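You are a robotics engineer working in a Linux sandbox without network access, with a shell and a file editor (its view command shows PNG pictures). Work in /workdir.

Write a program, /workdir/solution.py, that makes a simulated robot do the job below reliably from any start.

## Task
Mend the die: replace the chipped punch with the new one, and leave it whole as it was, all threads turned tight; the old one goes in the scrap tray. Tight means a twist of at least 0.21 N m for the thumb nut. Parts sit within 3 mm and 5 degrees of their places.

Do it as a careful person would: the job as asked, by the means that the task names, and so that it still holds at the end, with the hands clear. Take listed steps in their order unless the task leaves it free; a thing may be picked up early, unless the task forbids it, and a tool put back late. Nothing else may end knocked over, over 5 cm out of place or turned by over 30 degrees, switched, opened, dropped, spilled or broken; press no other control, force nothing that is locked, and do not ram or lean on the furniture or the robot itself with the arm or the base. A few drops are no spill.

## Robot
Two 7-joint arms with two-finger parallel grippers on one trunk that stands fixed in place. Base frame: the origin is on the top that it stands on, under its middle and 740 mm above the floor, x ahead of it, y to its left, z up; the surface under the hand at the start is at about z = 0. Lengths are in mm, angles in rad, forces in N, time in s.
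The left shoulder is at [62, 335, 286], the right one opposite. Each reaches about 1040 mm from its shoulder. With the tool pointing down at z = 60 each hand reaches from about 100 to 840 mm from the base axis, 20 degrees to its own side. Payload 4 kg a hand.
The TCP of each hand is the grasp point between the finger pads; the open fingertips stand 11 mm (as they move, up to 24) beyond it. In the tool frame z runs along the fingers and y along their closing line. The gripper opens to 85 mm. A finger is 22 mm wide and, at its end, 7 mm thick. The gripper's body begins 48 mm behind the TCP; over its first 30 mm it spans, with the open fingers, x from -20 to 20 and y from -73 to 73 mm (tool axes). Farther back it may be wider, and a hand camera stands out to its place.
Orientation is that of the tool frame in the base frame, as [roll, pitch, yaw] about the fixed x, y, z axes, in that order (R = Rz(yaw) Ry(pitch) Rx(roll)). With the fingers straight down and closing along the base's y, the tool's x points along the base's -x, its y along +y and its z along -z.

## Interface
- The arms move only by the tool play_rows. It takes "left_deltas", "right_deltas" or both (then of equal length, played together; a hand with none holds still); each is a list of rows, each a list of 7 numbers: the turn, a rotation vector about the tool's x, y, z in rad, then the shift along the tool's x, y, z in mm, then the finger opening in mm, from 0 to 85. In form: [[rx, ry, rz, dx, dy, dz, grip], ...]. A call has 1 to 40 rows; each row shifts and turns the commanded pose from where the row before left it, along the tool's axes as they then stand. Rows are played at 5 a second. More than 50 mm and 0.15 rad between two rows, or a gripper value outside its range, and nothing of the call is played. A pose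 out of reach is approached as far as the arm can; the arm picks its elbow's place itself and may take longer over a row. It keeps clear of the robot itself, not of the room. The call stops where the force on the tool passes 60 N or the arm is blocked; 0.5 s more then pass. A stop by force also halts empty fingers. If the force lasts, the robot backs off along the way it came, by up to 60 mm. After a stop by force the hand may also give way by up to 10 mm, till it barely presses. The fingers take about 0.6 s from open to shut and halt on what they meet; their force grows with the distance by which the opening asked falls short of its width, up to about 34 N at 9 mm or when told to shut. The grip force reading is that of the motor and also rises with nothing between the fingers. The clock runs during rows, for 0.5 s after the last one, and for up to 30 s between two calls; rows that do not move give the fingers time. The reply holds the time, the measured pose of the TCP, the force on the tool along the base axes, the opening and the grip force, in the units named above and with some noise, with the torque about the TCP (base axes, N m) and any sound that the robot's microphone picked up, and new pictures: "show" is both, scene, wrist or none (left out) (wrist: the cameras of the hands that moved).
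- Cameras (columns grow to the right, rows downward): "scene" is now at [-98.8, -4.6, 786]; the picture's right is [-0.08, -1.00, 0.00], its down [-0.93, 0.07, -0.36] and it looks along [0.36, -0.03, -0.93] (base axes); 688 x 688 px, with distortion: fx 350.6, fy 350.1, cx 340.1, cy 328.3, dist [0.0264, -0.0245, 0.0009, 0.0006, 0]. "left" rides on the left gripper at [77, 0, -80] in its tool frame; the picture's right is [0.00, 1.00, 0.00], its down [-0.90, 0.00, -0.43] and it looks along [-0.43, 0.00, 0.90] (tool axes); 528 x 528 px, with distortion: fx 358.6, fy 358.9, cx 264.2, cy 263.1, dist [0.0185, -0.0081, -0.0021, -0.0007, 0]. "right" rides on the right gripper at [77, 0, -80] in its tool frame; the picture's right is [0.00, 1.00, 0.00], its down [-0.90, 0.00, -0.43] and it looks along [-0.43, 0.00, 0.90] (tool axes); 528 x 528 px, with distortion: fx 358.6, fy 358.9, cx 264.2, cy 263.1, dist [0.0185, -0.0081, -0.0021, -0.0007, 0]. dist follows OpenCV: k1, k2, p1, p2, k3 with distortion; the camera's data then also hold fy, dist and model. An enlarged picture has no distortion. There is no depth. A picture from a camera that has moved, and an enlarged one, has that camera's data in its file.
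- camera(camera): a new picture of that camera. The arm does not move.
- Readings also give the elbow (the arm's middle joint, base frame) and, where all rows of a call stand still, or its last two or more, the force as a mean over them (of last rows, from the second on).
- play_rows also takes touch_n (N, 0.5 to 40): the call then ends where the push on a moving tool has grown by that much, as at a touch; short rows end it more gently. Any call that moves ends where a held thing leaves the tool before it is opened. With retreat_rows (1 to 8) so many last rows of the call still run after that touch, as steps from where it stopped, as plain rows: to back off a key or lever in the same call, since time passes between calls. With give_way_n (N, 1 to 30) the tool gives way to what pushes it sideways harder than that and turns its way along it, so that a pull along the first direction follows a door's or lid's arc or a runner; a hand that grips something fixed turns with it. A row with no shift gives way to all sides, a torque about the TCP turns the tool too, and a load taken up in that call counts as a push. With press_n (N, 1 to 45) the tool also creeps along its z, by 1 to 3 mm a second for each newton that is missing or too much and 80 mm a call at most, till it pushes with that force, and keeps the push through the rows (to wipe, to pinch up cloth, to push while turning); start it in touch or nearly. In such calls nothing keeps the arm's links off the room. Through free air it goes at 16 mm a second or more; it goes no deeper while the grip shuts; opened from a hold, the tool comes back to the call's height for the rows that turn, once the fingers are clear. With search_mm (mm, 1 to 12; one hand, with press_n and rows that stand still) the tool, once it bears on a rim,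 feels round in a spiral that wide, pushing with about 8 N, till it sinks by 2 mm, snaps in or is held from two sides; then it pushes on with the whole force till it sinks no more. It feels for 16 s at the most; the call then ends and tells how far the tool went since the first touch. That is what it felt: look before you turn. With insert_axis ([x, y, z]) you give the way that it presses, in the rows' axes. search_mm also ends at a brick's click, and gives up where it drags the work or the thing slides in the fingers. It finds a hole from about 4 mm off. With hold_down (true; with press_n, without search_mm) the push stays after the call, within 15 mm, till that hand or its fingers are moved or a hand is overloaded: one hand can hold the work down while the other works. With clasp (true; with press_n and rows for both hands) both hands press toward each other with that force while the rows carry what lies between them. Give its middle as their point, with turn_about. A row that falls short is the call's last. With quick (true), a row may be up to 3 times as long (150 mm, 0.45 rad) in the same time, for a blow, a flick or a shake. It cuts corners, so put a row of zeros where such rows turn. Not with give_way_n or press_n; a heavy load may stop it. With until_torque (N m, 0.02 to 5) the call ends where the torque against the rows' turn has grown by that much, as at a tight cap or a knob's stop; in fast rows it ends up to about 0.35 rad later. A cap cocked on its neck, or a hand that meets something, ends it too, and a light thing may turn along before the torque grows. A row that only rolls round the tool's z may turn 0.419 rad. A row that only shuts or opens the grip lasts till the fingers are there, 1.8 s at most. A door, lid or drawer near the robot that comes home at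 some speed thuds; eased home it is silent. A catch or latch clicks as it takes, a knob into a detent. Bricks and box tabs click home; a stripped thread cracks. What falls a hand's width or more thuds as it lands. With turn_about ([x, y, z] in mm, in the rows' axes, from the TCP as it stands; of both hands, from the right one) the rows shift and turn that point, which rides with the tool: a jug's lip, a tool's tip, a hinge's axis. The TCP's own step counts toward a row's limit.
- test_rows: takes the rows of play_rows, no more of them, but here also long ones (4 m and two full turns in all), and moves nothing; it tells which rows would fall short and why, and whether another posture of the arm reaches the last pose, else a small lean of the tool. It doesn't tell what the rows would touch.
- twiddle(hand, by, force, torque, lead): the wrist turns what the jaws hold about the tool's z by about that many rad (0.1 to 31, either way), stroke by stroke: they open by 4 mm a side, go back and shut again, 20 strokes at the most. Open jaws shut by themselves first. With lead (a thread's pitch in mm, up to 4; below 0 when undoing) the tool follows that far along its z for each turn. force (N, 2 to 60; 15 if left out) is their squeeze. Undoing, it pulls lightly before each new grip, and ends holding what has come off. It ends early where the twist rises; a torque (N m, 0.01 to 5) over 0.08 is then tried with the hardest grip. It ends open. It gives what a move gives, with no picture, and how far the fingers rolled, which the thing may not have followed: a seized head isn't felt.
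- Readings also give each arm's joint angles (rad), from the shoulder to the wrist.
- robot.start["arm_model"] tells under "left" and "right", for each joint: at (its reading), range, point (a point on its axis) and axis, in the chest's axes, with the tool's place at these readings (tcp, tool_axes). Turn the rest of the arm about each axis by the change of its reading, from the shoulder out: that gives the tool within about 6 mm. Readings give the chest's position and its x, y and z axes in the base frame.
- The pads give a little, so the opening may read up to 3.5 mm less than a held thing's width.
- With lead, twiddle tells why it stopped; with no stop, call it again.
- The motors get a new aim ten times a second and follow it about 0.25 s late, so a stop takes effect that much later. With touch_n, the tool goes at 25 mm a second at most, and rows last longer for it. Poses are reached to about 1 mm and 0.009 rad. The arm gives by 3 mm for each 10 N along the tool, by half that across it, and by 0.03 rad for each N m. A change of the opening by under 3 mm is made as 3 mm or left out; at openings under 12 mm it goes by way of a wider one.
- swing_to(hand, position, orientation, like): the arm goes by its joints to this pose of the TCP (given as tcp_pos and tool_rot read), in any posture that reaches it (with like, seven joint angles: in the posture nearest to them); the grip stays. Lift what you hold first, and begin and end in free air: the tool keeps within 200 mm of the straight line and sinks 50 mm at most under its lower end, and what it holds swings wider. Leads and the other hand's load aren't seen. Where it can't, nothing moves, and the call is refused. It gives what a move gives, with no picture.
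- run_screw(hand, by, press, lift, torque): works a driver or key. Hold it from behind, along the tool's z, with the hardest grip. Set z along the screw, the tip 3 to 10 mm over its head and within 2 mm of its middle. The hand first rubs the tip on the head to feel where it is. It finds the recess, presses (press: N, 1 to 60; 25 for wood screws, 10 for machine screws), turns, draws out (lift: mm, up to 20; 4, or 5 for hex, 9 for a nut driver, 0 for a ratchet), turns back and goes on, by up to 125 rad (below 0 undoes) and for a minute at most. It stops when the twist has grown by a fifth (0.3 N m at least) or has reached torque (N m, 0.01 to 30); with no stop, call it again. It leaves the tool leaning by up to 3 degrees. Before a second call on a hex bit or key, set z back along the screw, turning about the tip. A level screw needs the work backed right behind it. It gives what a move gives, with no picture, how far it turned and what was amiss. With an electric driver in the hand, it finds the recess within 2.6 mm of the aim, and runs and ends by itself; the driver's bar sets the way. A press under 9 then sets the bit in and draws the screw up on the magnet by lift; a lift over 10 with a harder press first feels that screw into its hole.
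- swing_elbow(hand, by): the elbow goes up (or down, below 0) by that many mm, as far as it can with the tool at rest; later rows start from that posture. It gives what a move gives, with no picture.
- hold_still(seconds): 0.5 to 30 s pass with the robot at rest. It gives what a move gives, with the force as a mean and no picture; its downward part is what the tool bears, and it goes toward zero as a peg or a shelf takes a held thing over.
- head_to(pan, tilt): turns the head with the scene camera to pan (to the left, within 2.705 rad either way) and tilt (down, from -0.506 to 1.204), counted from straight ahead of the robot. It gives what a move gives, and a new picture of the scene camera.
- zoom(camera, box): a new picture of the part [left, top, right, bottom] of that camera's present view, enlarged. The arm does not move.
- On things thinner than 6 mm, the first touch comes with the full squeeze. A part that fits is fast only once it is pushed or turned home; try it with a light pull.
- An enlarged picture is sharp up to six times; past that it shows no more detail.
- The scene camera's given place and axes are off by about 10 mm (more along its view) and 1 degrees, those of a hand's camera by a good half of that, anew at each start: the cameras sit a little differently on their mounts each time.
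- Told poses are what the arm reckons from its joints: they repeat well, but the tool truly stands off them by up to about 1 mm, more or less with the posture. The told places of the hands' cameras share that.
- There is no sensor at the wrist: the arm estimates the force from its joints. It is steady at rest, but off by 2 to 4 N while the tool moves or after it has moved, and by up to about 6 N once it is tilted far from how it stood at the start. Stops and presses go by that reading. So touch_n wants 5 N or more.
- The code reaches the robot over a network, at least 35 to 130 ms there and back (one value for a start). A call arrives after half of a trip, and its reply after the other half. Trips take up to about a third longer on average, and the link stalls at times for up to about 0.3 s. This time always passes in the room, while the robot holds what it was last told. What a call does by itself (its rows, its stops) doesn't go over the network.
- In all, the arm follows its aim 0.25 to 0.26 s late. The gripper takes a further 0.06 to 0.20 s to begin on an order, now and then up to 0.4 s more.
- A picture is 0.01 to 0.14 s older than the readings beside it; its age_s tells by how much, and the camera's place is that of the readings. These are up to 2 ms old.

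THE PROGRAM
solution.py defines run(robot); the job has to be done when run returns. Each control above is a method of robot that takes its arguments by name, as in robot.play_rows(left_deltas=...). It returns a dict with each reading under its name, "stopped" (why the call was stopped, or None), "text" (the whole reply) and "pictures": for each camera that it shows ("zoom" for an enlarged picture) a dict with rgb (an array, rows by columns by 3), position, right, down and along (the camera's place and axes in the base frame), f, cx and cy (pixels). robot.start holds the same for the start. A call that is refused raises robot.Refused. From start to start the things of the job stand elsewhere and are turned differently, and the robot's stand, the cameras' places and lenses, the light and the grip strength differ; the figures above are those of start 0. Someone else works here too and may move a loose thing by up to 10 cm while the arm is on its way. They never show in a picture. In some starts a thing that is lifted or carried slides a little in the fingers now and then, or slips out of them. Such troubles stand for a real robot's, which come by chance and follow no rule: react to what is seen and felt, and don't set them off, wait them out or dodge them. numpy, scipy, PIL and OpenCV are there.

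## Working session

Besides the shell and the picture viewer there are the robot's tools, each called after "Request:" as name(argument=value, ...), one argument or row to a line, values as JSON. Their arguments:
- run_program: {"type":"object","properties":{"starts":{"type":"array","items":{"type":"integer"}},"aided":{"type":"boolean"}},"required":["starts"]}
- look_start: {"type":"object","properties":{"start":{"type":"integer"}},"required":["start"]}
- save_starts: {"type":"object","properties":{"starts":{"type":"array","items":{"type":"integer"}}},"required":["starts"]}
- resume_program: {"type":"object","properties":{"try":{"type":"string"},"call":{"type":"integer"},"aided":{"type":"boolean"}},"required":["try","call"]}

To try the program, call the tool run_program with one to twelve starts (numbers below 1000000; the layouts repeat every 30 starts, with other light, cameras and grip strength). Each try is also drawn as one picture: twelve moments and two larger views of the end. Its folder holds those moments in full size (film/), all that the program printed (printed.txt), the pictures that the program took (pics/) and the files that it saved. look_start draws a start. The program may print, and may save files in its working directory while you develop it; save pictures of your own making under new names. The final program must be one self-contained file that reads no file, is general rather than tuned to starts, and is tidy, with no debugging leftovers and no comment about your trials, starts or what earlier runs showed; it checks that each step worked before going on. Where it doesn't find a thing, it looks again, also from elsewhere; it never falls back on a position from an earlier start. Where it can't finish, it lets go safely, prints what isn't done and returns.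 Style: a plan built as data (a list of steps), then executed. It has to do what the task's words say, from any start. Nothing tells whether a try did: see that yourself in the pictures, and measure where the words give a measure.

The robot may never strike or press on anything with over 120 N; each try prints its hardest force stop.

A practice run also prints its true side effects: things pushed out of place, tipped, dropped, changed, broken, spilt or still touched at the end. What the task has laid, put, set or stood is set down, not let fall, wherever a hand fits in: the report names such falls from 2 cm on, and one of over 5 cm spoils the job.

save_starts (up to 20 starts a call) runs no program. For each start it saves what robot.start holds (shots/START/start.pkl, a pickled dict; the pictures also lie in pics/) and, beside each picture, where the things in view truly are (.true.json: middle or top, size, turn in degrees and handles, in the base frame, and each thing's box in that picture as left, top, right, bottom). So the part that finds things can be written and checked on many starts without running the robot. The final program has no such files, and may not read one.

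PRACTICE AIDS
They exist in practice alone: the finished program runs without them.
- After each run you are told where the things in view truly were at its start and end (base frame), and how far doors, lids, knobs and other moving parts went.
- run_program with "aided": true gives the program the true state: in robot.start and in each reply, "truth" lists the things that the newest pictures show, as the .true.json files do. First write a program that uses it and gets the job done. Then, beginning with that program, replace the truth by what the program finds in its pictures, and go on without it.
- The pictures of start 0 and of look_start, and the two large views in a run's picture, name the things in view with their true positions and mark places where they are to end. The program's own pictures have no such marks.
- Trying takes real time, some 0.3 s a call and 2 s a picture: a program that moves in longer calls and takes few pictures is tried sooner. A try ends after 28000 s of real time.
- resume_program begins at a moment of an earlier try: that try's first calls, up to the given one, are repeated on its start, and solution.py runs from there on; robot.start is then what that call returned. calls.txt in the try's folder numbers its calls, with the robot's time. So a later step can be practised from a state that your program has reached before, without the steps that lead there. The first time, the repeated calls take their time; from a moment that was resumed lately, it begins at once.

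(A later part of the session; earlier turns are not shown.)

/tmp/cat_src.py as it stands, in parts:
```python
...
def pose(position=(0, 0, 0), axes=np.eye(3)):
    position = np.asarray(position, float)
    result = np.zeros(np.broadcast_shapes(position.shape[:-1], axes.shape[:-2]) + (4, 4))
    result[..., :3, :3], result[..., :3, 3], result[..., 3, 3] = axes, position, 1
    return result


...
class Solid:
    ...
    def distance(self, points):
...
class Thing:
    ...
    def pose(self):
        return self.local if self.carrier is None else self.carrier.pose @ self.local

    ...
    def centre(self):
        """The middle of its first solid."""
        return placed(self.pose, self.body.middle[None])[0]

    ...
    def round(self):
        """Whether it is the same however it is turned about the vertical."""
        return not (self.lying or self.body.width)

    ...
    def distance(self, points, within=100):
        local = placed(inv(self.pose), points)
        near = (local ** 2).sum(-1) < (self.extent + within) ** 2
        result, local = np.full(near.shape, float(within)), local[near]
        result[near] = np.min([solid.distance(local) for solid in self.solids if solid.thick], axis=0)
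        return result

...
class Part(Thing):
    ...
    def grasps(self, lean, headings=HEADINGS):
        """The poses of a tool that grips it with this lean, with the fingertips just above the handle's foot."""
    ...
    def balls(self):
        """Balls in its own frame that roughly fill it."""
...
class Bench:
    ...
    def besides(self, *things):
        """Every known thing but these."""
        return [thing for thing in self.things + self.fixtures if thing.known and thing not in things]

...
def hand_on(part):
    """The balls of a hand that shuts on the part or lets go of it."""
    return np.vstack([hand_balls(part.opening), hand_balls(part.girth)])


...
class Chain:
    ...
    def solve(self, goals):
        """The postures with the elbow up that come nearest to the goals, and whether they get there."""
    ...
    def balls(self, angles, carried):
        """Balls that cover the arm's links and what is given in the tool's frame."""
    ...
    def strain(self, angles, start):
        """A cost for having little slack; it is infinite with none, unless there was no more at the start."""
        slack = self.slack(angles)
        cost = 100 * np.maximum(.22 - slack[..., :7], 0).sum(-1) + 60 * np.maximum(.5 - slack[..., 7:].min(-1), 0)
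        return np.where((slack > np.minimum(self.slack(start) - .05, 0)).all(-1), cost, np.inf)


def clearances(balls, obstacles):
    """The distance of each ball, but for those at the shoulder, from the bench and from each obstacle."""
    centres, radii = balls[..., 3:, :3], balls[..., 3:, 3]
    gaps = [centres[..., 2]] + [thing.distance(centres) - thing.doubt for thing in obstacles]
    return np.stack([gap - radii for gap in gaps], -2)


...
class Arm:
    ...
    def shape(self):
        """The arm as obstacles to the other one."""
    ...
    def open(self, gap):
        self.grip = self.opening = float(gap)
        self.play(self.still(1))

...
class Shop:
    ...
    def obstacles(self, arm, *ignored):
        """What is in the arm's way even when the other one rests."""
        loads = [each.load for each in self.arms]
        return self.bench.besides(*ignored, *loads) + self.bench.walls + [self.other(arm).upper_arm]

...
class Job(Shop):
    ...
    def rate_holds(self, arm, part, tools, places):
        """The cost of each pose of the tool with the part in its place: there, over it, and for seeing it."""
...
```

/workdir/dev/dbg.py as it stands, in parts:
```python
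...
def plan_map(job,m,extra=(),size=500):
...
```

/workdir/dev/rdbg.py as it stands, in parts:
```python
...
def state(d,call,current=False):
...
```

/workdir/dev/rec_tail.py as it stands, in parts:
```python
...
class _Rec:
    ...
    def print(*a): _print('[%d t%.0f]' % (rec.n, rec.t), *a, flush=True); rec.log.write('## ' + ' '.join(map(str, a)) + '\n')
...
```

Request:
run_program(
  starts=[245,256,257,230,231,232,233,234,235,236,237,238],
)

```text
start 245: the program ran to its end; ended at 1487 s after 934 calls; force stops 0; side effects: none; picture: runs/025_start245/film.png
truly, at the start (base frame, mm): die base middle [190.0, 197.0, 57.0], turned -65.0 degrees; die spring middle [212.0, 150.0, 40.0], turned -65.0 degrees; punch plate middle [190.0, 197.0, 65.0], turned -65.0 degrees; punch middle [149.0, -24.0, 22.0], turned 157.0 degrees; backing plate middle [190.0, 197.0, 79.0], turned -65.0 degrees; shank plate middle [190.0, 197.0, 106.0], turned -65.0 degrees; thumb nut middle [168.0, 245.0, 105.0], turned -65.0 degrees; thumb nut middle [212.0, 150.0, 105.0], turned -65.0 degrees; scrap tray top [35.0, -167.0, 4.0], turned -100.0 degrees; leaflet middle [463.0, 223.0, 133.0], turned -77.0 degrees
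truly, at the end (base frame, mm): die base middle [190.0, 197.0, 57.0], turned -65.0 degrees; punch plate middle [190.0, 197.0, 65.0], turned -65.0 degrees; backing plate middle [190.0, 197.0, 79.0], turned -65.0 degrees; shank plate middle [190.0, 197.0, 106.0], turned -65.0 degrees; thumb nut middle [168.0, 244.0, 105.0], turned 19.0 degrees; thumb nut middle [212.0, 150.0, 105.0], turned 13.0 degrees; chipped punch middle [34.0, -165.0, 26.0], turned 104.0 degrees; scrap tray top [35.0, -167.0, 4.0], turned -100.0 degrees
[0 t0] look round
[11 t24] take stock of the bench
[37 t73] find the scrap tray
[37 t73] find the new punch
[56 t99] unscrew the first nut
[214 t342] unscrew the second nut
[308 t526] lift off the shank plate
[342 t570] lift off the backing plate
[379 t617] put the chipped punch in the scrap tray
[415 t678] put in the new punch
[445 t724] put back the backing plate
[481 t770] put back the shank plate
[516 t814] screw the first nut on tight
[738 t1128] the first nut holds a twist of 0.49 N m
[738 t1128] screw the second nut on tight
[928 t1474] the second nut holds a twist of 0.62 N m
[928 t1474] take the hands away
[934 t1487] The die is mended.

start 256: the program ran to its end; ended at 1349 s after 799 calls; force stops 0; side effects: none; picture: runs/025_start256/film.png
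truly, at the start (base frame, mm): die base middle [174.0, -187.0, 57.0], turned -8.0 degrees; punch plate middle [174.0, -187.0, 65.0], turned -8.0 degrees; punch middle [312.0, -421.0, 22.0], turned 166.0 degrees; backing plate middle [174.0, -187.0, 79.0], turned -8.0 degrees; shank plate middle [174.0, -187.0, 106.0], turned -8.0 degrees; thumb nut middle [123.0, -179.0, 105.0], turned -8.0 degrees; thumb nut middle [226.0, -194.0, 105.0], turned -8.0 degrees; scrap tray top [434.0, -520.0, 4.0], turned -44.0 degrees; scrap tray middle [434.0, -520.0, 13.0], turned -44.0 degrees; leaflet middle [478.0, -94.0, 133.0], turned -36.0 degrees
truly, at the end (base frame, mm): die base middle [174.0, -187.0, 57.0], turned -8.0 degrees; die spring middle [123.0, -180.0, 40.0], turned -8.0 degrees; die spring middle [226.0, -194.0, 40.0], turned -8.0 degrees; punch plate middle [174.0, -187.0, 65.0], turned -8.0 degrees; backing plate middle [174.0, -187.0, 79.0], turned -8.0 degrees; shank plate middle [174.0, -187.0, 106.0], turned -8.0 degrees; thumb nut middle [123.0, -180.0, 105.0], turned 98.0 degrees; thumb nut middle [225.0, -194.0, 105.0], turned 26.0 degrees; chipped punch middle [435.0, -520.0, 26.0], turned -38.0 degrees; scrap tray top [434.0, -520.0, 4.0], turned -44.0 degrees; leaflet middle [478.0, -94.0, 133.0], turned -36.0 degrees
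[0 t0] look round
[9 t22] take stock of the bench
[31 t66] find the scrap tray
[31 t66] find the new punch
[48 t85] unscrew the first nut
[149 t275] unscrew the second nut
[247 t462] lift off the shank plate
[282 t513] lift off the backing plate
[321 t572] put the chipped punch in the scrap tray
[384 t670] put in the new punch
[412 t708] put back the backing plate
[460 t779] put back the shank plate
[495 t834] screw the first nut on tight
[638 t1080] the first nut holds a twist of 0.60 N m
[638 t1080] screw the second nut on tight
[796 t1339] the second nut holds a twist of 0.44 N m
[796 t1339] take the hands away
[799 t1348] The die is mended.

start 257: the program ran to its end; ended at 1376 s after 842 calls; force stops 0; side effects: none; picture: runs/025_start257/film.png
truly, at the start (base frame, mm): die base middle [136.0, -165.0, 57.0], turned -56.0 degrees; punch plate middle [136.0, -165.0, 65.0], turned -56.0 degrees; punch middle [511.0, -358.0, 22.0], turned -105.0 degrees; backing plate middle [136.0, -165.0, 79.0], turned -56.0 degrees; shank plate middle [136.0, -165.0, 106.0], turned -56.0 degrees; thumb nut middle [107.0, -122.0, 105.0], turned -56.0 degrees; thumb nut middle [165.0, -208.0, 105.0], turned -56.0 degrees; scrap tray top [327.0, -562.0, 4.0], turned -84.0 degrees; leaflet middle [380.0, -3.0, 133.0], turned -25.0 degrees; scrap tray middle [327.0, -562.0, 13.0], turned -84.0 degrees
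truly, at the end (base frame, mm): die base middle [136.0, -164.0, 57.0], turned -56.0 degrees; die spring middle [165.0, -207.0, 40.0], turned -56.0 degrees; punch plate middle [136.0, -164.0, 65.0], turned -56.0 degrees; punch middle [136.0, -164.0, 62.0], turned 20.0 degrees; backing plate middle [136.0, -164.0, 79.0], turned -56.0 degrees; shank plate middle [136.0, -164.0, 106.0], turned -56.0 degrees; thumb nut middle [107.0, -121.0, 105.0], turned 20.0 degrees; thumb nut middle [165.0, -207.0, 105.0], turned 176.0 degrees; chipped punch middle [328.0, -563.0, 26.0], turned 146.0 degrees; scrap tray top [327.0, -562.0, 4.0], turned -84.0 degrees; leaflet middle [380.0, -3.0, 133.0], turned -25.0 degrees
[0 t0] look round
[9 t22] take stock of the bench
[30 t63] find the scrap tray
[30 t63] find the new punch
[47 t82] unscrew the first nut
[146 t272] unscrew the second nut
[270 t482]   the second nut does not go down
[284 t503] lift off the shank plate
[317 t545] lift off the backing plate
[354 t593] put the chipped punch in the scrap tray
[406 t671]   the scrap tray has moved
[418 t687] put in the new punch
[450 t734] put back the backing plate
[493 t797] put back the shank plate
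[524 t838] screw the first nut on tight
[688 t1109] the first nut holds a twist of 0.40 N m
[688 t1109] screw the second nut on tight
[839 t1367] the second nut holds a twist of 0.52 N m
[839 t1367] take the hands away
[842 t1376] The die is mended.

start 230: the program ran to its end; ended at 895 s after 535 calls; force stops 0; side effects: none; picture: runs/025_start230/film.png
truly, at the start (base frame, mm): die base middle [135.0, -138.0, 57.0], turned 25.0 degrees; punch plate middle [135.0, -138.0, 65.0], turned 25.0 degrees; punch middle [62.0, -250.0, 22.0], turned 21.0 degrees; backing plate middle [135.0, -138.0, 79.0], turned 25.0 degrees; shank plate middle [135.0, -138.0, 106.0], turned 25.0 degrees; thumb nut middle [88.0, -160.0, 105.0], turned 25.0 degrees; thumb nut middle [182.0, -116.0, 105.0], turned 25.0 degrees; scrap tray top [330.0, -515.0, 4.0], turned -59.0 degrees; scrap tray middle [330.0, -515.0, 13.0], turned -59.0 degrees; leaflet middle [322.0, 19.0, 133.0], turned -52.0 degrees
truly, at the end (base frame, mm): die base middle [135.0, -138.0, 57.0], turned 25.0 degrees; die spring middle [88.0, -161.0, 40.0], turned 25.0 degrees; die spring middle [182.0, -116.0, 40.0], turned 25.0 degrees; punch plate middle [135.0, -138.0, 65.0], turned 25.0 degrees; backing plate middle [135.0, -139.0, 79.0], turned 25.0 degrees; shank plate middle [135.0, -139.0, 106.0], turned 25.0 degrees; thumb nut middle [312.0, -157.0, 8.0], turned 104.0 degrees; thumb nut middle [1.0, -101.0, 8.0], turned 132.0 degrees; chipped punch middle [331.0, -516.0, 26.0], turned -35.0 degrees; scrap tray top [330.0, -515.0, 4.0], turned -59.0 degrees; leaflet middle [322.0, 19.0, 133.0], turned -52.0 degrees
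[0 t0] look round
[9 t22] take stock of the bench
[30 t64] find the scrap tray
[30 t64] find the new punch
[47 t84] unscrew the first nut
[139 t269] unscrew the second nut
[235 t452] lift off the shank plate
[273 t503] lift off the backing plate
[306 t554] put the chipped punch in the scrap tray
[362 t647] put in the new punch
[400 t710] put back the backing plate
[434 t764] put back the shank plate
[475 t821] screw the first nut on tight
[490 t844]   the left arm was stopped: stopped in row 5 (left hand): the held thing left the tool; the commanded pose is now the measured one
[499 t852]   no hold brings the first nut there
[499 t852]   no hold brings the first nut there
[511 t866]   no hold brings the first nut there
[511 t866]   no hold brings the first nut there
[511 t866]   no hold brings the first nut there
[511 t866]   no hold brings the first nut there
[521 t877]   no hold brings the first nut there
[521 t877]   no hold brings the first nut there
[521 t877]   no hold brings the first nut there
[521 t877]   no hold brings the first nut there
[533 t892]   no hold brings the first nut there
[535 t895] Not done: screw the first nut on tight; screw the second nut on tight; take the hands away.

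start 231: the program ran to its end; ended at 1439 s after 830 calls; force stops 0; side effects: none; picture: runs/025_start231/film.png
truly, at the start (base frame, mm): die base middle [150.0, -70.0, 57.0], turned 84.0 degrees; punch plate middle [150.0, -70.0, 65.0], turned 84.0 degrees; punch middle [112.0, 49.0, 22.0], turned -27.0 degrees; backing plate middle [150.0, -70.0, 79.0], turned 84.0 degrees; shank plate middle [150.0, -70.0, 106.0], turned 84.0 degrees; thumb nut middle [145.0, -121.0, 105.0], turned 84.0 degrees; thumb nut middle [155.0, -18.0, 105.0], turned 84.0 degrees; scrap tray top [192.0, 198.0, 4.0], turned 87.0 degrees; scrap tray middle [192.0, 198.0, 13.0], turned 87.0 degrees
truly, at the end (base frame, mm): die base middle [150.0, -69.0, 57.0], turned 84.0 degrees; die spring middle [145.0, -121.0, 40.0], turned 84.0 degrees; punch plate middle [150.0, -69.0, 65.0], turned 84.0 degrees; backing plate middle [150.0, -69.0, 79.0], turned 84.0 degrees; shank plate middle [150.0, -69.0, 106.0], turned 84.0 degrees; thumb nut middle [145.0, -121.0, 105.0], turned 160.0 degrees; thumb nut middle [156.0, -17.0, 105.0], turned 163.0 degrees; chipped punch middle [192.0, 201.0, 26.0], turned 81.0 degrees; scrap tray top [192.0, 198.0, 4.0], turned 87.0 degrees
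[0 t0] look round
[10 t24] take stock of the bench
[34 t72] find the scrap tray
[34 t72] find the new punch
[53 t93] unscrew the first nut
[147 t281] unscrew the second nut
[238 t465] lift off the shank plate
[273 t509] lift off the backing plate
[306 t554] put the chipped punch in the scrap tray
[363 t651] put in the new punch
[390 t690] put back the backing plate
[454 t790] put back the shank plate
[488 t833] screw the first nut on tight
[659 t1120] the first nut holds a twist of 0.40 N m
[659 t1120] screw the second nut on tight
[826 t1430] the second nut holds a twist of 0.55 N m
[826 t1430] take the hands away
[830 t1439] The die is mended.

start 232: the program ran to its end; ended at 1596 s after 1113 calls; force stops 0; side effects: none; picture: runs/025_start232/film.png
truly, at the start (base frame, mm): die base middle [166.0, -193.0, 57.0], turned 27.0 degrees; punch plate middle [166.0, -193.0, 65.0], turned 27.0 degrees; punch middle [270.0, -366.0, 22.0], turned 37.0 degrees; backing plate middle [166.0, -193.0, 79.0], turned 27.0 degrees; shank plate middle [166.0, -193.0, 106.0], turned 27.0 degrees; thumb nut middle [120.0, -217.0, 105.0], turned 27.0 degrees; thumb nut middle [212.0, -170.0, 105.0], turned 27.0 degrees; scrap tray top [346.0, -547.0, 4.0], turned -75.0 degrees; scrap tray middle [346.0, -547.0, 13.0], turned -75.0 degrees; leaflet middle [428.0, -129.0, 133.0], turned -39.0 degrees
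truly, at the end (base frame, mm): die base middle [166.0, -193.0, 57.0], turned 27.0 degrees; die spring middle [120.0, -217.0, 40.0], turned 27.0 degrees; die spring middle [212.0, -170.0, 40.0], turned 27.0 degrees; punch plate middle [166.0, -193.0, 65.0], turned 27.0 degrees; backing plate middle [166.0, -193.0, 79.0], turned 27.0 degrees; shank plate middle [166.0, -194.0, 106.0], turned 27.0 degrees; thumb nut middle [120.0, -217.0, 105.0], turned -79.0 degrees; thumb nut middle [212.0, -170.0, 105.0], turned 78.0 degrees; chipped punch middle [347.0, -549.0, 26.0], turned -57.0 degrees; scrap tray top [346.0, -547.0, 4.0], turned -75.0 degrees; leaflet middle [428.0, -129.0, 133.0], turned -39.0 degrees
[0 t0] look round
[9 t23] take stock of the bench
[30 t63] find the scrap tray
[30 t63] find the new punch
[46 t80] unscrew the first nut
[264 t375] unscrew the second nut
[365 t564] lift off the shank plate
[399 t605] lift off the backing plate
[431 t648] put the chipped punch in the scrap tray
[479 t723]   the scrap tray has moved
[491 t738] put in the new punch
[520 t778] put back the backing plate
[570 t846] put back the shank plate
[603 t887] screw the first nut on tight
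[936 t1298] the first nut holds a twist of 0.53 N m
[936 t1298] screw the second nut on tight
[951 t1324]   the left arm was stopped: stopped in row 6 (left hand): the held thing left the tool; the commanded pose is now the measured one
[970 t1349]   the fingers met something at the second nut
[1110 t1587] the second nut holds a twist of 0.58 N m
[1110 t1587] take the hands away
[1113 t1596] The die is mended.

start 233: the program ran to its end; ended at 852 s after 548 calls; force stops 0; side effects: none; picture: runs/025_start233/film.png
truly, at the start (base frame, mm): die base middle [107.0, -149.0, 57.0], turned 80.0 degrees; punch plate middle [107.0, -149.0, 65.0], turned 80.0 degrees; punch middle [39.0, 192.0, 22.0], turned -33.0 degrees; backing plate middle [107.0, -149.0, 79.0], turned 80.0 degrees; shank plate middle [107.0, -149.0, 106.0], turned 80.0 degrees; thumb nut middle [98.0, -200.0, 105.0], turned 80.0 degrees; thumb nut middle [116.0, -97.0, 105.0], turned 80.0 degrees; scrap tray top [211.0, 98.0, 4.0], turned 127.0 degrees
truly, at the end (base frame, mm): die base middle [107.0, -149.0, 57.0], turned 80.0 degrees; punch plate middle [107.0, -149.0, 65.0], turned 80.0 degrees; pilot pin middle [103.0, -170.0, 62.0], turned 80.0 degrees; pilot pin middle [111.0, -127.0, 62.0], turned 80.0 degrees; punch middle [58.0, 102.0, 6.0], turned 2.0 degrees; backing plate middle [-20.0, -161.0, 9.0], turned 91.0 degrees; shank plate middle [241.0, -260.0, 18.0], turned 91.0 degrees; thumb nut middle [221.0, -141.0, 8.0], turned 44.0 degrees; thumb nut middle [221.0, -80.0, 8.0], turned -152.0 degrees; chipped punch middle [224.0, 81.0, 26.0], turned 117.0 degrees; scrap tray top [211.0, 98.0, 4.0], turned 127.0 degrees
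[0 t0] look round
[11 t24] take stock of the bench
[36 t70] find the scrap tray
[36 t70] find the new punch
[56 t92] unscrew the first nut
[246 t366] unscrew the second nut
[336 t539] lift off the shank plate
[368 t578] lift off the backing plate
[402 t622] put the chipped punch in the scrap tray
[431 t659] put in the new punch
[482 t747]   the right arm was stopped: stopped (right hand): the held thing left the tool; the commanded pose is now the measured one
[495 t761]   no hold brings the new punch there
[495 t761]   no hold brings the new punch there
[511 t787]   no hold brings the new punch there
[511 t787]   no hold brings the new punch there
[511 t787]   no hold brings the new punch there
[511 t787]   no hold brings the new punch there
[527 t814]   no hold brings the new punch there
[527 t814]   no hold brings the new punch there
[527 t814]   no hold brings the new punch there
[527 t814]   no hold brings the new punch there
[543 t840]   no hold brings the new punch there
[548 t852] Not done: put in the new punch; put back the backing plate; put back the shank plate; screw the first nut on tight; screw the second nut on tight; take the hands away.

start 234: the program ran to its end; ended at 1309 s after 755 calls; force stops 0; side effects: none; picture: runs/025_start234/film.png
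truly, at the start (base frame, mm): die base middle [175.0, -128.0, 57.0], turned -103.0 degrees; punch plate middle [175.0, -128.0, 65.0], turned -103.0 degrees; punch middle [253.0, -259.0, 22.0], turned 50.0 degrees; backing plate middle [175.0, -128.0, 79.0], turned -103.0 degrees; shank plate middle [175.0, -128.0, 106.0], turned -103.0 degrees; thumb nut middle [187.0, -77.0, 105.0], turned -103.0 degrees; thumb nut middle [164.0, -179.0, 105.0], turned -103.0 degrees; scrap tray top [341.0, -549.0, 4.0], turned -51.0 degrees; leaflet middle [518.0, -79.0, 133.0], turned -58.0 degrees; scrap tray middle [341.0, -549.0, 13.0], turned -51.0 degrees
truly, at the end (base frame, mm): die base middle [175.0, -128.0, 57.0], turned -103.0 degrees; die spring middle [164.0, -179.0, 40.0], turned -103.0 degrees; punch plate middle [175.0, -128.0, 65.0], turned -103.0 degrees; backing plate middle [175.0, -128.0, 79.0], turned -103.0 degrees; shank plate middle [175.0, -128.0, 106.0], turned -103.0 degrees; thumb nut middle [187.0, -77.0, 105.0], turned -37.0 degrees; thumb nut middle [164.0, -179.0, 105.0], turned -62.0 degrees; chipped punch middle [342.0, -551.0, 26.0], turned 131.0 degrees; scrap tray top [341.0, -549.0, 4.0], turned -51.0 degrees
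[0 t0] look round
[10 t23] take stock of the bench
[32 t68] find the scrap tray
[32 t68] find the new punch
[49 t86] unscrew the first nut
[140 t269] unscrew the second nut
[239 t458] lift off the shank plate
[276 t504] lift off the backing plate
[308 t549] put the chipped punch in the scrap tray
[361 t637] put in the new punch
[395 t685] put back the backing plate
[428 t730] put back the shank plate
[462 t773] screw the first nut on tight
[609 t1045] the first nut holds a twist of 0.53 N m
[609 t1045] screw the second nut on tight
[751 t1300] the second nut holds a twist of 0.43 N m
[751 t1300] take the hands away
[755 t1309] The die is mended.

start 235: the program ran to its end; ended at 1328 s after 857 calls; force stops 0; side effects: none; picture: runs/025_start235/film.png
truly, at the start (base frame, mm): die base middle [181.0, -169.0, 57.0], turned 69.0 degrees; punch plate middle [181.0, -169.0, 65.0], turned 69.0 degrees; punch middle [109.0, -25.0, 22.0], turned -57.0 degrees; backing plate middle [181.0, -169.0, 79.0], turned 69.0 degrees; shank plate middle [181.0, -169.0, 106.0], turned 69.0 degrees; thumb nut middle [163.0, -217.0, 105.0], turned 69.0 degrees; thumb nut middle [200.0, -120.0, 105.0], turned 69.0 degrees; scrap tray top [144.0, 96.0, 4.0], turned 111.0 degrees
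truly, at the end (base frame, mm): die base middle [181.0, -168.0, 57.0], turned 69.0 degrees; die spring middle [163.0, -217.0, 40.0], turned 69.0 degrees; punch plate middle [181.0, -168.0, 65.0], turned 69.0 degrees; backing plate middle [181.0, -168.0, 79.0], turned 69.0 degrees; shank plate middle [181.0, -168.0, 106.0], turned 69.0 degrees; thumb nut middle [163.0, -217.0, 105.0], turned -19.0 degrees; thumb nut middle [200.0, -120.0, 105.0], turned 151.0 degrees; chipped punch middle [152.0, 76.0, 26.0], turned 104.0 degrees; scrap tray top [144.0, 96.0, 4.0], turned 111.0 degrees
[0 t0] look round
[12 t25] take stock of the bench
[37 t72] find the scrap tray
[37 t72] find the new punch
[56 t92] unscrew the first nut
[193 t310] unscrew the second nut
[288 t490] lift off the shank plate
[323 t535] lift off the backing plate
[356 t577] put the chipped punch in the scrap tray
[383 t615] put in the new punch
[412 t658] put back the backing plate
[444 t701] put back the shank plate
[484 t755] screw the first nut on tight
[688 t1045] the first nut holds a twist of 0.64 N m
[688 t1045] screw the second nut on tight
[853 t1321] the second nut holds a twist of 0.81 N m
[853 t1321] take the hands away
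[857 t1328] The die is mended.

start 236: the program ran to its end; ended at 909 s after 605 calls; force stops 0; side effects: none; picture: runs/025_start236/film.png
truly, at the start (base frame, mm): die base middle [163.0, -246.0, 57.0], turned -44.0 degrees; punch middle [350.0, -353.0, 22.0], turned 49.0 degrees; backing plate middle [163.0, -246.0, 79.0], turned -44.0 degrees; shank plate middle [163.0, -246.0, 106.0], turned -44.0 degrees; thumb nut middle [126.0, -210.0, 105.0], turned -44.0 degrees; thumb nut middle [200.0, -282.0, 105.0], turned -44.0 degrees; scrap tray top [277.0, -462.0, 4.0], turned -39.0 degrees; leaflet middle [334.0, -14.0, 133.0], turned -62.0 degrees; scrap tray middle [277.0, -462.0, 13.0], turned -39.0 degrees
truly, at the end (base frame, mm): die base middle [163.0, -246.0, 57.0], turned -44.0 degrees; die spring middle [126.0, -210.0, 40.0], turned -44.0 degrees; die spring middle [201.0, -282.0, 40.0], turned -44.0 degrees; punch plate middle [163.0, -246.0, 65.0], turned -44.0 degrees; pilot pin middle [147.0, -230.0, 62.0], turned -44.0 degrees; pilot pin middle [179.0, -261.0, 62.0], turned -44.0 degrees; punch middle [243.0, -243.0, 6.0], turned 79.0 degrees; backing plate middle [0.0, -160.0, 9.0], turned -105.0 degrees; shank plate middle [100.0, -82.0, 18.0], turned -105.0 degrees; thumb nut middle [319.0, -320.0, 8.0], turned 37.0 degrees; thumb nut middle [180.0, -121.0, 8.0], turned -119.0 degrees; chipped punch middle [279.0, -463.0, 26.0], turned -67.0 degrees; scrap tray top [277.0, -462.0, 4.0], turned -39.0 degrees; leaflet middle [334.0, -14.0, 133.0], turned -62.0 degrees
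[0 t0] look round
[10 t24] take stock of the bench
[32 t67] find the scrap tray
[32 t67] find the new punch
[48 t84] unscrew the first nut
[225 t344] unscrew the second nut
[354 t554] lift off the shank plate
[371 t576]   the shank plate has slipped out of the fingers
[414 t629] lift off the backing plate
[450 t680] put the chipped punch in the scrap tray
[489 t741] put in the new punch
[508 t768]   the left arm was stopped: stopped (left hand): the held thing left the tool; the commanded pose is now the measured one
[527 t792]   the fingers did not close on the new punch
[534 t802]   the new punch has moved
[577 t864]   room had to be made for the new punch
[578 t869]   no hold brings the new punch there
[578 t869]   no hold brings the new punch there
[578 t869]   no hold brings the new punch there
[590 t888]   no hold brings the new punch there
[590 t888]   no hold brings the new punch there
[590 t888]   no hold brings the new punch there
[590 t888]   no hold brings the new punch there
[602 t904]   no hold brings the new punch there
[605 t909] Not done: put in the new punch; put back the backing plate; put back the shank plate; screw the first nut on tight; screw the second nut on tight; take the hands away.

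start 237: the program ran to its end; ended at 1777 s after 1137 calls; force stops 0; side effects: none; picture: runs/025_start237/film.png
truly, at the start (base frame, mm): die base middle [184.0, -208.0, 57.0], turned 6.0 degrees; die spring middle [235.0, -202.0, 40.0], turned 6.0 degrees; punch plate middle [184.0, -208.0, 65.0], turned 6.0 degrees; punch middle [501.0, -328.0, 22.0], turned 127.0 degrees; backing plate middle [184.0, -208.0, 79.0], turned 6.0 degrees; shank plate middle [184.0, -208.0, 106.0], turned 6.0 degrees; thumb nut middle [132.0, -213.0, 105.0], turned 6.0 degrees; thumb nut middle [235.0, -202.0, 105.0], turned 6.0 degrees; scrap tray top [356.0, -568.0, 4.0], turned -49.0 degrees; leaflet middle [396.0, 32.0, 133.0], turned -39.0 degrees; scrap tray middle [356.0, -568.0, 13.0], turned -49.0 degrees
truly, at the end (base frame, mm): die base middle [184.0, -208.0, 57.0], turned 6.0 degrees; die spring middle [132.0, -213.0, 40.0], turned 6.0 degrees; punch plate middle [184.0, -208.0, 65.0], turned 6.0 degrees; punch middle [184.0, -208.0, 62.0], turned -51.0 degrees; backing plate middle [183.0, -208.0, 79.0], turned 6.0 degrees; shank plate middle [184.0, -208.0, 106.0], turned 6.0 degrees; thumb nut middle [132.0, -213.0, 105.0], turned 25.0 degrees; thumb nut middle [235.0, -202.0, 105.0], turned 102.0 degrees; chipped punch middle [359.0, -571.0, 26.0], turned -59.0 degrees; scrap tray top [356.0, -568.0, 4.0], turned -49.0 degrees; leaflet middle [396.0, 32.0, 133.0], turned -39.0 degrees
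[0 t0] look round
[10 t24] take stock of the bench
[30 t66] find the scrap tray
[30 t66] find the new punch
[47 t85] unscrew the first nut
[231 t358] unscrew the second nut
[324 t542] lift off the shank plate
[361 t589] lift off the backing plate
[395 t639] put the chipped punch in the scrap tray
[457 t739] put in the new punch
[475 t765]   the right arm was stopped: stopped (right hand): the held thing left the tool; the commanded pose is now the measured one
[496 t793]   the new punch has moved
[538 t855]   room had to be made for the new punch
[557 t886]   the new punch has moved
[603 t958]   the new punch cannot be put there as it is held
[605 t964]   the new punch cannot be put there as it is held
[658 t1050] put back the backing plate
[699 t1110] put back the shank plate
[738 t1172] screw the first nut on tight
[991 t1525] the first nut holds a twist of 0.43 N m
[991 t1525] screw the second nut on tight
[1134 t1769] the second nut holds a twist of 0.59 N m
[1134 t1769] take the hands away
[1137 t1777] The die is mended.

start 238: the program ran to its end; ended at 1366 s after 879 calls; force stops 0; side effects: none; picture: runs/025_start238/film.png
truly, at the start (base frame, mm): die base middle [193.0, -224.0, 57.0], turned -92.0 degrees; punch plate middle [193.0, -224.0, 65.0], turned -92.0 degrees; punch middle [252.0, -331.0, 22.0], turned -17.0 degrees; backing plate middle [193.0, -224.0, 79.0], turned -92.0 degrees; shank plate middle [193.0, -224.0, 106.0], turned -92.0 degrees; thumb nut middle [195.0, -172.0, 105.0], turned -92.0 degrees; thumb nut middle [191.0, -276.0, 105.0], turned -92.0 degrees; scrap tray top [388.0, -518.0, 4.0], turned -40.0 degrees; leaflet middle [359.0, -11.0, 133.0], turned -61.0 degrees; scrap tray middle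 [388.0, -518.0, 13.0], turned -40.0 degrees
truly, at the end (base frame, mm): die base middle [193.0, -225.0, 57.0], turned -92.0 degrees; punch plate middle [193.0, -225.0, 65.0], turned -92.0 degrees; backing plate middle [193.0, -224.0, 79.0], turned -92.0 degrees; shank plate middle [193.0, -225.0, 106.0], turned -92.0 degrees; thumb nut middle [195.0, -173.0, 105.0], turned -28.0 degrees; thumb nut middle [191.0, -276.0, 105.0], turned 164.0 degrees; chipped punch middle [387.0, -516.0, 26.0], turned 153.0 degrees; scrap tray top [388.0, -518.0, 4.0], turned -40.0 degrees; leaflet middle [359.0, -11.0, 133.0], turned -61.0 degrees
[0 t0] look round
[10 t24] take stock of the bench
[33 t66] find the scrap tray
[33 t66] find the new punch
[49 t84] unscrew the first nut
[194 t306] unscrew the second nut
[281 t477] lift off the shank plate
[314 t518] lift off the backing plate
[353 t568] put the chipped punch in the scrap tray
[408 t653] put in the new punch
[438 t697] put back the backing plate
[472 t745] put back the shank plate
[502 t780] screw the first nut on tight
[699 t1059] the first nut holds a twist of 0.49 N m
[699 t1059] screw the second nut on tight
[874 t1356] the second nut holds a twist of 0.67 N m
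[874 t1356] take the hands away
[879 t1366] The die is mended.
```

```bash
cd /workdir && cat dev/rdbg.py dev/replay.py | cut -c1-220; sed -n '476,492p' runs/025_start230/log.txt | cut -c1-200
```

```text
"""exec; state(run, call) -> m (module), job at the first mishap at or after that call"""
exec(open('/workdir/dev/replay.py').read())
class Halt(BaseException): pass
def state(d,call,current=False):
    m,rb=load('/workdir/runs/'+d,current=current); box={}
    def pr(*a):
        if rb.n>=call: box['exc']=sys.exc_info(); print('halt',rb.n,*a); raise Halt
    m.print=pr
    try: play(m,rb)
    except Halt: pass
    del m.print
    src=open('/workdir/dev/dbg.py').read(); exec(src[src.index('def plan_map'):src.index('def until')]+src[src.index('def why'):src.index("if __name__=='__main__'")],m.__dict__)
    fr={}; tb=box['exc'][2] if box.get('exc') else None
    while tb: fr[tb.tb_frame.f_code.co_name]=tb.tb_frame.f_locals; tb=tb.tb_next
    return m,rb.job,rb,fr
def at(d,call,current=False):
    """state just before this call would be made"""
    m,rb=load('/workdir/runs/'+d,until=call-1,current=current); m.print=lambda *a:None; fr={}
    try: m.run(rb)
    except End:
        tb=sys.exc_info()[2]
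        while tb: fr[tb.tb_frame.f_code.co_name]=tb.tb_frame.f_locals; tb=tb.tb_next
    del m.print
    src=open('/workdir/dev/dbg.py').read(); exec(src[src.index('def plan_map'):src.index('def until')]+src[src.index('def why'):src.index("if __name__=='__main__'")],m.__dict__)
    return m,rb.job,rb,fr
"""usage: exec(open('dev/replay.py').read()); G,rb=load('runs/012_start1'); patch G; rb.play(until)"""
import sys,pickle,glob,os,re,time,numpy as np,cv2,copy
np.set_printoptions(precision=2,suppress=True,linewidth=200)
class Refused(Exception): pass
class End(BaseException): pass
def records(d):
    R=[]; f=open(d+'/rec.pkl','rb')
    while True:
        try: R.append(pickle.load(f))
        except EOFError: break
    files=sorted(glob.glob(d+'/pics/*.png'),key=lambda p:(int(os.path.basename(p).split('_')[0]),p)); i=0
    for name,k,r in R:
        if isinstance(r,dict):
            for c in sorted(r['pictures']):
                assert files[i].endswith(c+'.png'),(files[i],c); r['pictures'][c]['file']=files[i]; i+=1
    return R
def loaded(r):
    r=dict(r); P={}
    for c,p in r['pictures'].items():
        rgb=np.ascontiguousarray(cv2.imread(p['file'])[...,::-1]); assert int(rgb.sum())==p['rgb'][1]; P[c]={**p,'rgb':rgb}
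    r['pictures']=P; return r
class Replay:
    Refused=Refused
    def __init__(s,d,until=10**9):
        s.R=records(d); s.n=0; s.start=loaded(s.R[0][2]); s.until=until; s.truth={}; s.diverged=None
    def __getattr__(s,name):
        def call(**k):
            if s.n>=s.until or s.n+1>=len(s.R): raise End()
            nm,kk,r=s.R[s.n+1]
            if nm!=name: print('DIVERGED at',s.n+1,nm,name); raise End()
            s.n+=1
            if isinstance(r,str): raise Refused(r)
            s.truth=r.get('truth',s.truth); return loaded(r)
        return call
def load(d,until=10**9,current=False):
    src=''.join(open(f).read() for f in sorted(glob.glob('/workdir/src/[a-z]_*.py'))) if current else open(d+'/solution.py').read().split('# ---- DEV RECORDER')[0]
    import types; m=types.ModuleType('sol'); sys.modules['sol']=m; open('/tmp/replay_src.py','w').write(src); exec(compile(src,'/tmp/replay_src.py','exec'),m.__dict__)
    rb=Replay(d,until); m.print=lambda *a:print('[%d]'%rb.n,*a)
    v=open('/workdir/dev/vlib.py').read(); exec('import pickle,json\n'+v[v.index('def undist'):],m.__dict__)
    J=m.Job.__init__
    def init(s,r): J(s,r); rb.__dict__['job']=s
    m.Job.__init__=init
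    return m,rb
def play(m,rb):
    try: m.run(rb)
    except End: pass
def wrap(obj,name,after):
    f=getattr(obj,name)
    def g(*a,**k):
        r=f(*a,**k); after(r,*a,**k); return r
    setattr(obj,name,g)
464 t803.8 R1520 play_rows [play<follow<move<align] l [135.8, -140.3, 157.8] rot [-3.14, 0.01, -2.71] F [-0.3, 0.3, -3.6] tz 0.18 gap 20.0 gf 37.5  
465 t804.8 R1521 play_rows [play<follow<move<align] l [136.0, -139.2, 157.3] rot [3.14, 0.0, -2.72] F [-0.4, 0.3, -4.3] tz 0.15 gap 20.0 gf 37.6  
466 t805.8 R1522 play_rows [play<follow<move<align] l [136.0, -140.2, 157.5] rot [3.13, 0.01, -2.71] F [0.8, 0.1, -4.6] tz 0.14 gap 20.0 gf 37.6  
467 t809.5 R1527 play_rows [play<feel<lower<put] l [136.3, -139.1, 131.3] rot [3.13, 0.01, -2.71] F [1.4, -1.9, -4.8] tz 0.16 gap 20.0 gf 37.9 stopped in row 16 (left hand): the force on the tool chan
468 t811.3 R1528 play_rows [play<follow<move<lower] l [135.9, -139.9, 158.0] rot [3.13, 0.0, -2.71] F [-0.1, -0.4, -6.8] tz 0.05 gap 20.0 gf 37.6  
469 t811.3 R1528 zoom [view<check_hold<lower<put] left [36, 52, 511, 527]  
470 t812.6 R1530 play_rows [play<follow<move<align] l [136.9, -139.8, 157.0] rot [3.13, 0.01, -2.72] F [-1.1, -0.7, -5.8] tz -0.08 gap 20.0 gf 37.8  
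471 t813.5 R1530 play_rows [play<follow<move<align] l [136.8, -139.6, 157.9] rot [3.14, 0.01, -2.71] F [-1.1, -0.5, -5.5] tz -0.02 gap 20.0 gf 38.2  
472 t817.9 R1538 play_rows [play<feel<lower<put] l [135.8, -138.8, 125.6] rot [3.14, 0.01, -2.71] F [0.4, 0.2, -5.0] tz 0.05 gap 20.0 gf 37.8 stopped in row 19 (left hand): the force on the tool chang
473 t818.9 R1541 play_rows [play<open<put<carry] l [136.8, -139.7, 125.8] rot [3.14, 0.01, -2.71] F [0.4, 1.1, -1.6] tz 0.19 gap 31.2 gf 0.0  
474 t820.7 R1542 play_rows [play<follow<move<put] l [136.8, -139.6, 170.3] rot [3.14, 0.01, -2.71] F [0.5, -1.3, -2.4] tz -0.05 gap 31.2 gf 0.2  
475 t820.7 R1542 zoom [view<locate<put<carry] left [86, 75, 458, 447]  
## screw the first nut on tight
476 t822.1 R1544 play_rows [play<open<hover<take] l [136.7, -139.3, 171.1] rot [3.14, 0.01, -2.71] F [0.5, -1.6, -2.8] tz -0.07 gap 43.2 gf 0.1  
477 t826.2 R1546 swing_to [swing<travel<get_over<hover] l [279.5, -181.4, 170.3] rot [-3.14, 0.0, -1.31] F [-1.3, -1.0, -0.9] tz 0.07 gap 43.2 gf 0.1  
478 t826.2 R1546 test_rows [accepts<travel<get_over<hover] every row is in reach  
479 t826.2 R1547 zoom [view<locate<hover<take] left [210, 154, 326, 270]  
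```

View /workdir/runs/025_start230/film.png

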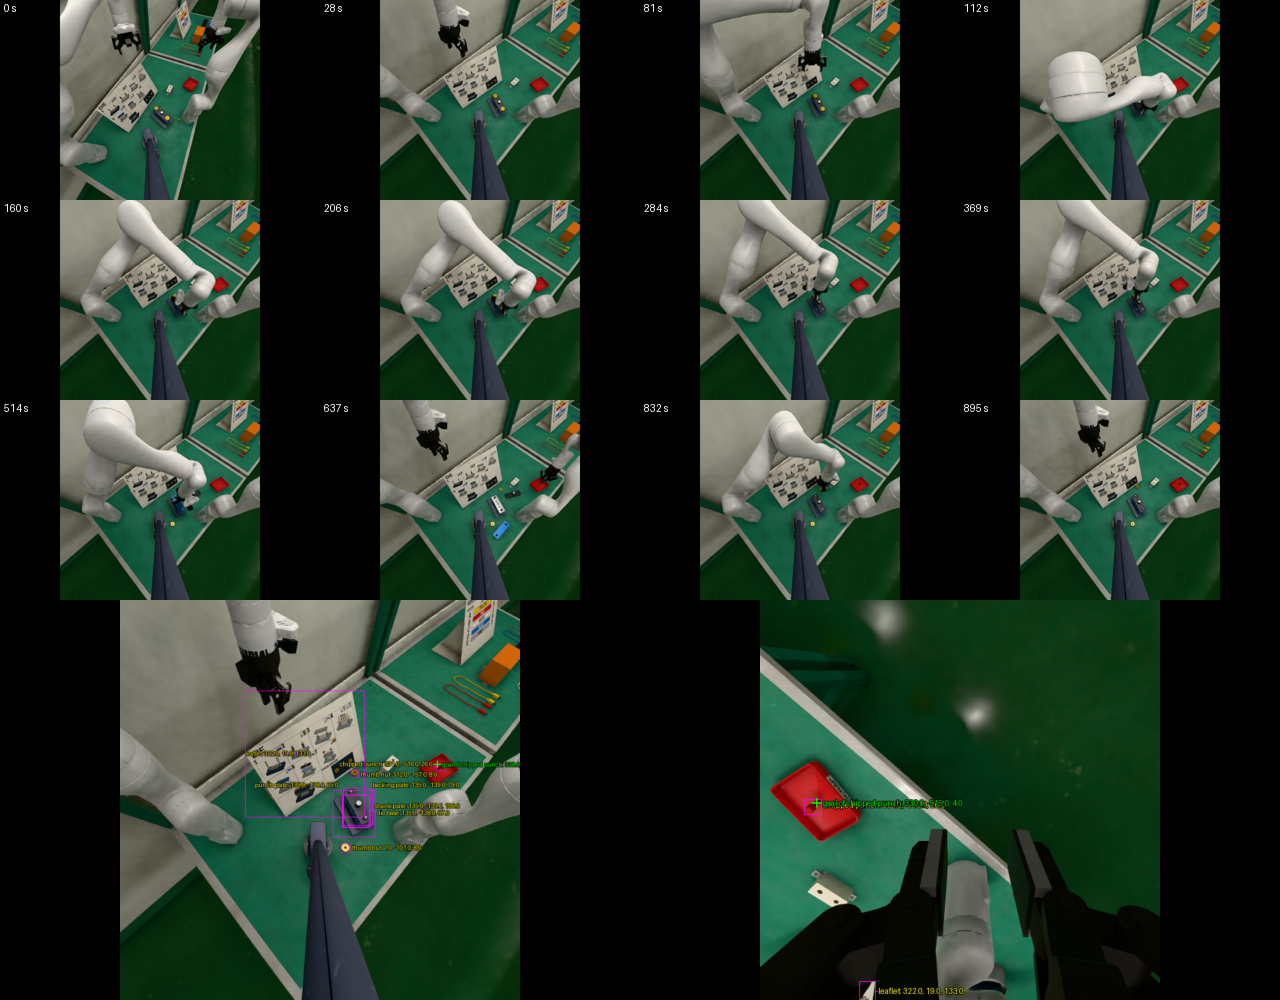

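```bash
cd /workdir && cat > dev/q2.py <<'EOF'
"""q2.py RUN CALL PART: why no hold"""
exec(open('/workdir/dev/rdbg.py').read())
from collections import Counter
m,job,rb,fr=state(sys.argv[1],int(sys.argv[2]))
b=job.bench; p=b[sys.argv[3]]
print(p.name,p.pose[:3,3],'z',p.pose[:3,2],'near',[(t.name,int(t.distance(p.centre[None])[0]),t.doubt) for t in b.besides(p) if t.distance(p.centre[None])[0]<99])
for arm in job.arms:
    obs=job.obstacles(arm,p); names=['bench']+[t.name for t in obs]
    for lean in m.LEANS:
        g=p.grasps(lean); q,ok=arm.chain.solve(g); out=[]
        c=job.rate_holds(arm,p,g,np.broadcast_to(p.pose,g.shape))
        for i in range(len(g)):
            if not ok[i]: out.append('-'); continue
            gaps=m.clearances(arm.chain.balls(q[i],m.hand_on(p)),obs).min(-1)
            out.append('S' if np.isinf(arm.chain.strain(q[i],arm.angles)) else ','.join('%s%.0f'%(names[k][:5],gaps[k]) for k in np.flatnonzero(gaps<0)) if gaps.min()<0 else 'ok%.0f'%c[i])
        if set(out)-{'S','-'}: print(' ',arm.name,round(np.degrees(lean)),' | '.join(out) if len(out)<4 else [o for o in out if o[:2]=='ok'])
im=m.plan_map(job,None,[p.pose])[...,::-1]
R=rb.R
z=[cv2.resize(cv2.imread(R[n][2]['pictures']['zoom']['file']),(im.shape[0],)*2) for n in range(rb.n-12,rb.n+1) if R[n][0]=='zoom']
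cv2.imwrite('/tmp/q2_%s.png'%sys.argv[1],np.hstack([im]+z[-2:]))
EOF
export OMP_NUM_THREADS=1 OPENBLAS_NUM_THREADS=1
(python dev/q2.py 025_start230 499 'first nut' > /tmp/a.txt 2>&1; python dev/q2.py 025_start236 578 'new punch' > /tmp/c.txt 2>&1) & python dev/q2.py 025_start233 495 'new punch' > /tmp/b.txt 2>&1; wait; cut -c1-200 /tmp/a.txt /tmp/b.txt /tmp/c.txt
python -c "
import cv2,numpy as np
cv2.imwrite('m.png',np.vstack([cv2.imread('/tmp/q2_025_start%d.png'%s) for s in (230,233,236)]))"
```

```text
halt 499   no hold brings the first nut there
first nut [ 312.51 -157.01   15.  ] z [ 0.  0. -1.] near [('die', 84, 1), ('leaflet', 22, 10)]
  left 0 []
  left 15 []
  left -15 []
  left 30 []
  left -30 []
  left 45 []
  left -45 []
  left 60 []
  left -60 []
  right 15 []
  right -15 []
  right 30 []
  right -30 []
  right 45 []
  right -45 []
  right 60 []
  right -60 []
halt 495   no hold brings the new punch there
new punch [ 58.36 123.66   2.5 ] z [ 0.04 -0.99  0.13] near [('scrap tray', 80, 1), ('rack', 21, 1), ('mast', 58, 3)]
  right 0 S | rack-10
  right -15 S | rack-10
  right -30 S | rack-11,colum-31,resti-0
  right -45 S | rack-11,colum-73
  left -15 rack-9,mast-32,pole-1 | S
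  left -30 rack-9,mast-37,pole-1 | -
  left -45 rack-8,mast-57,pole-7 | -
  left -60 bench-22,die-18,rack-9,mast-39 | -
halt 578   no hold brings the new punch there
new punch [ 254.22 -262.79    2.5 ] z [-0.53  0.84  0.13] near [('die', 12, 1), ('leaflet', 95, 10)]
  left 0 die-13 | die-13
  left 15 S | die-12
  left -15 die-12 | die-18
  right 30 die-17 | S
  right -30 S | die-17
  right -45 die-14,secon-4 | die-15,first-1
  right -60 bench-22,die-14,secon-20,mast-4 | bench-22,die-11,first-12
```

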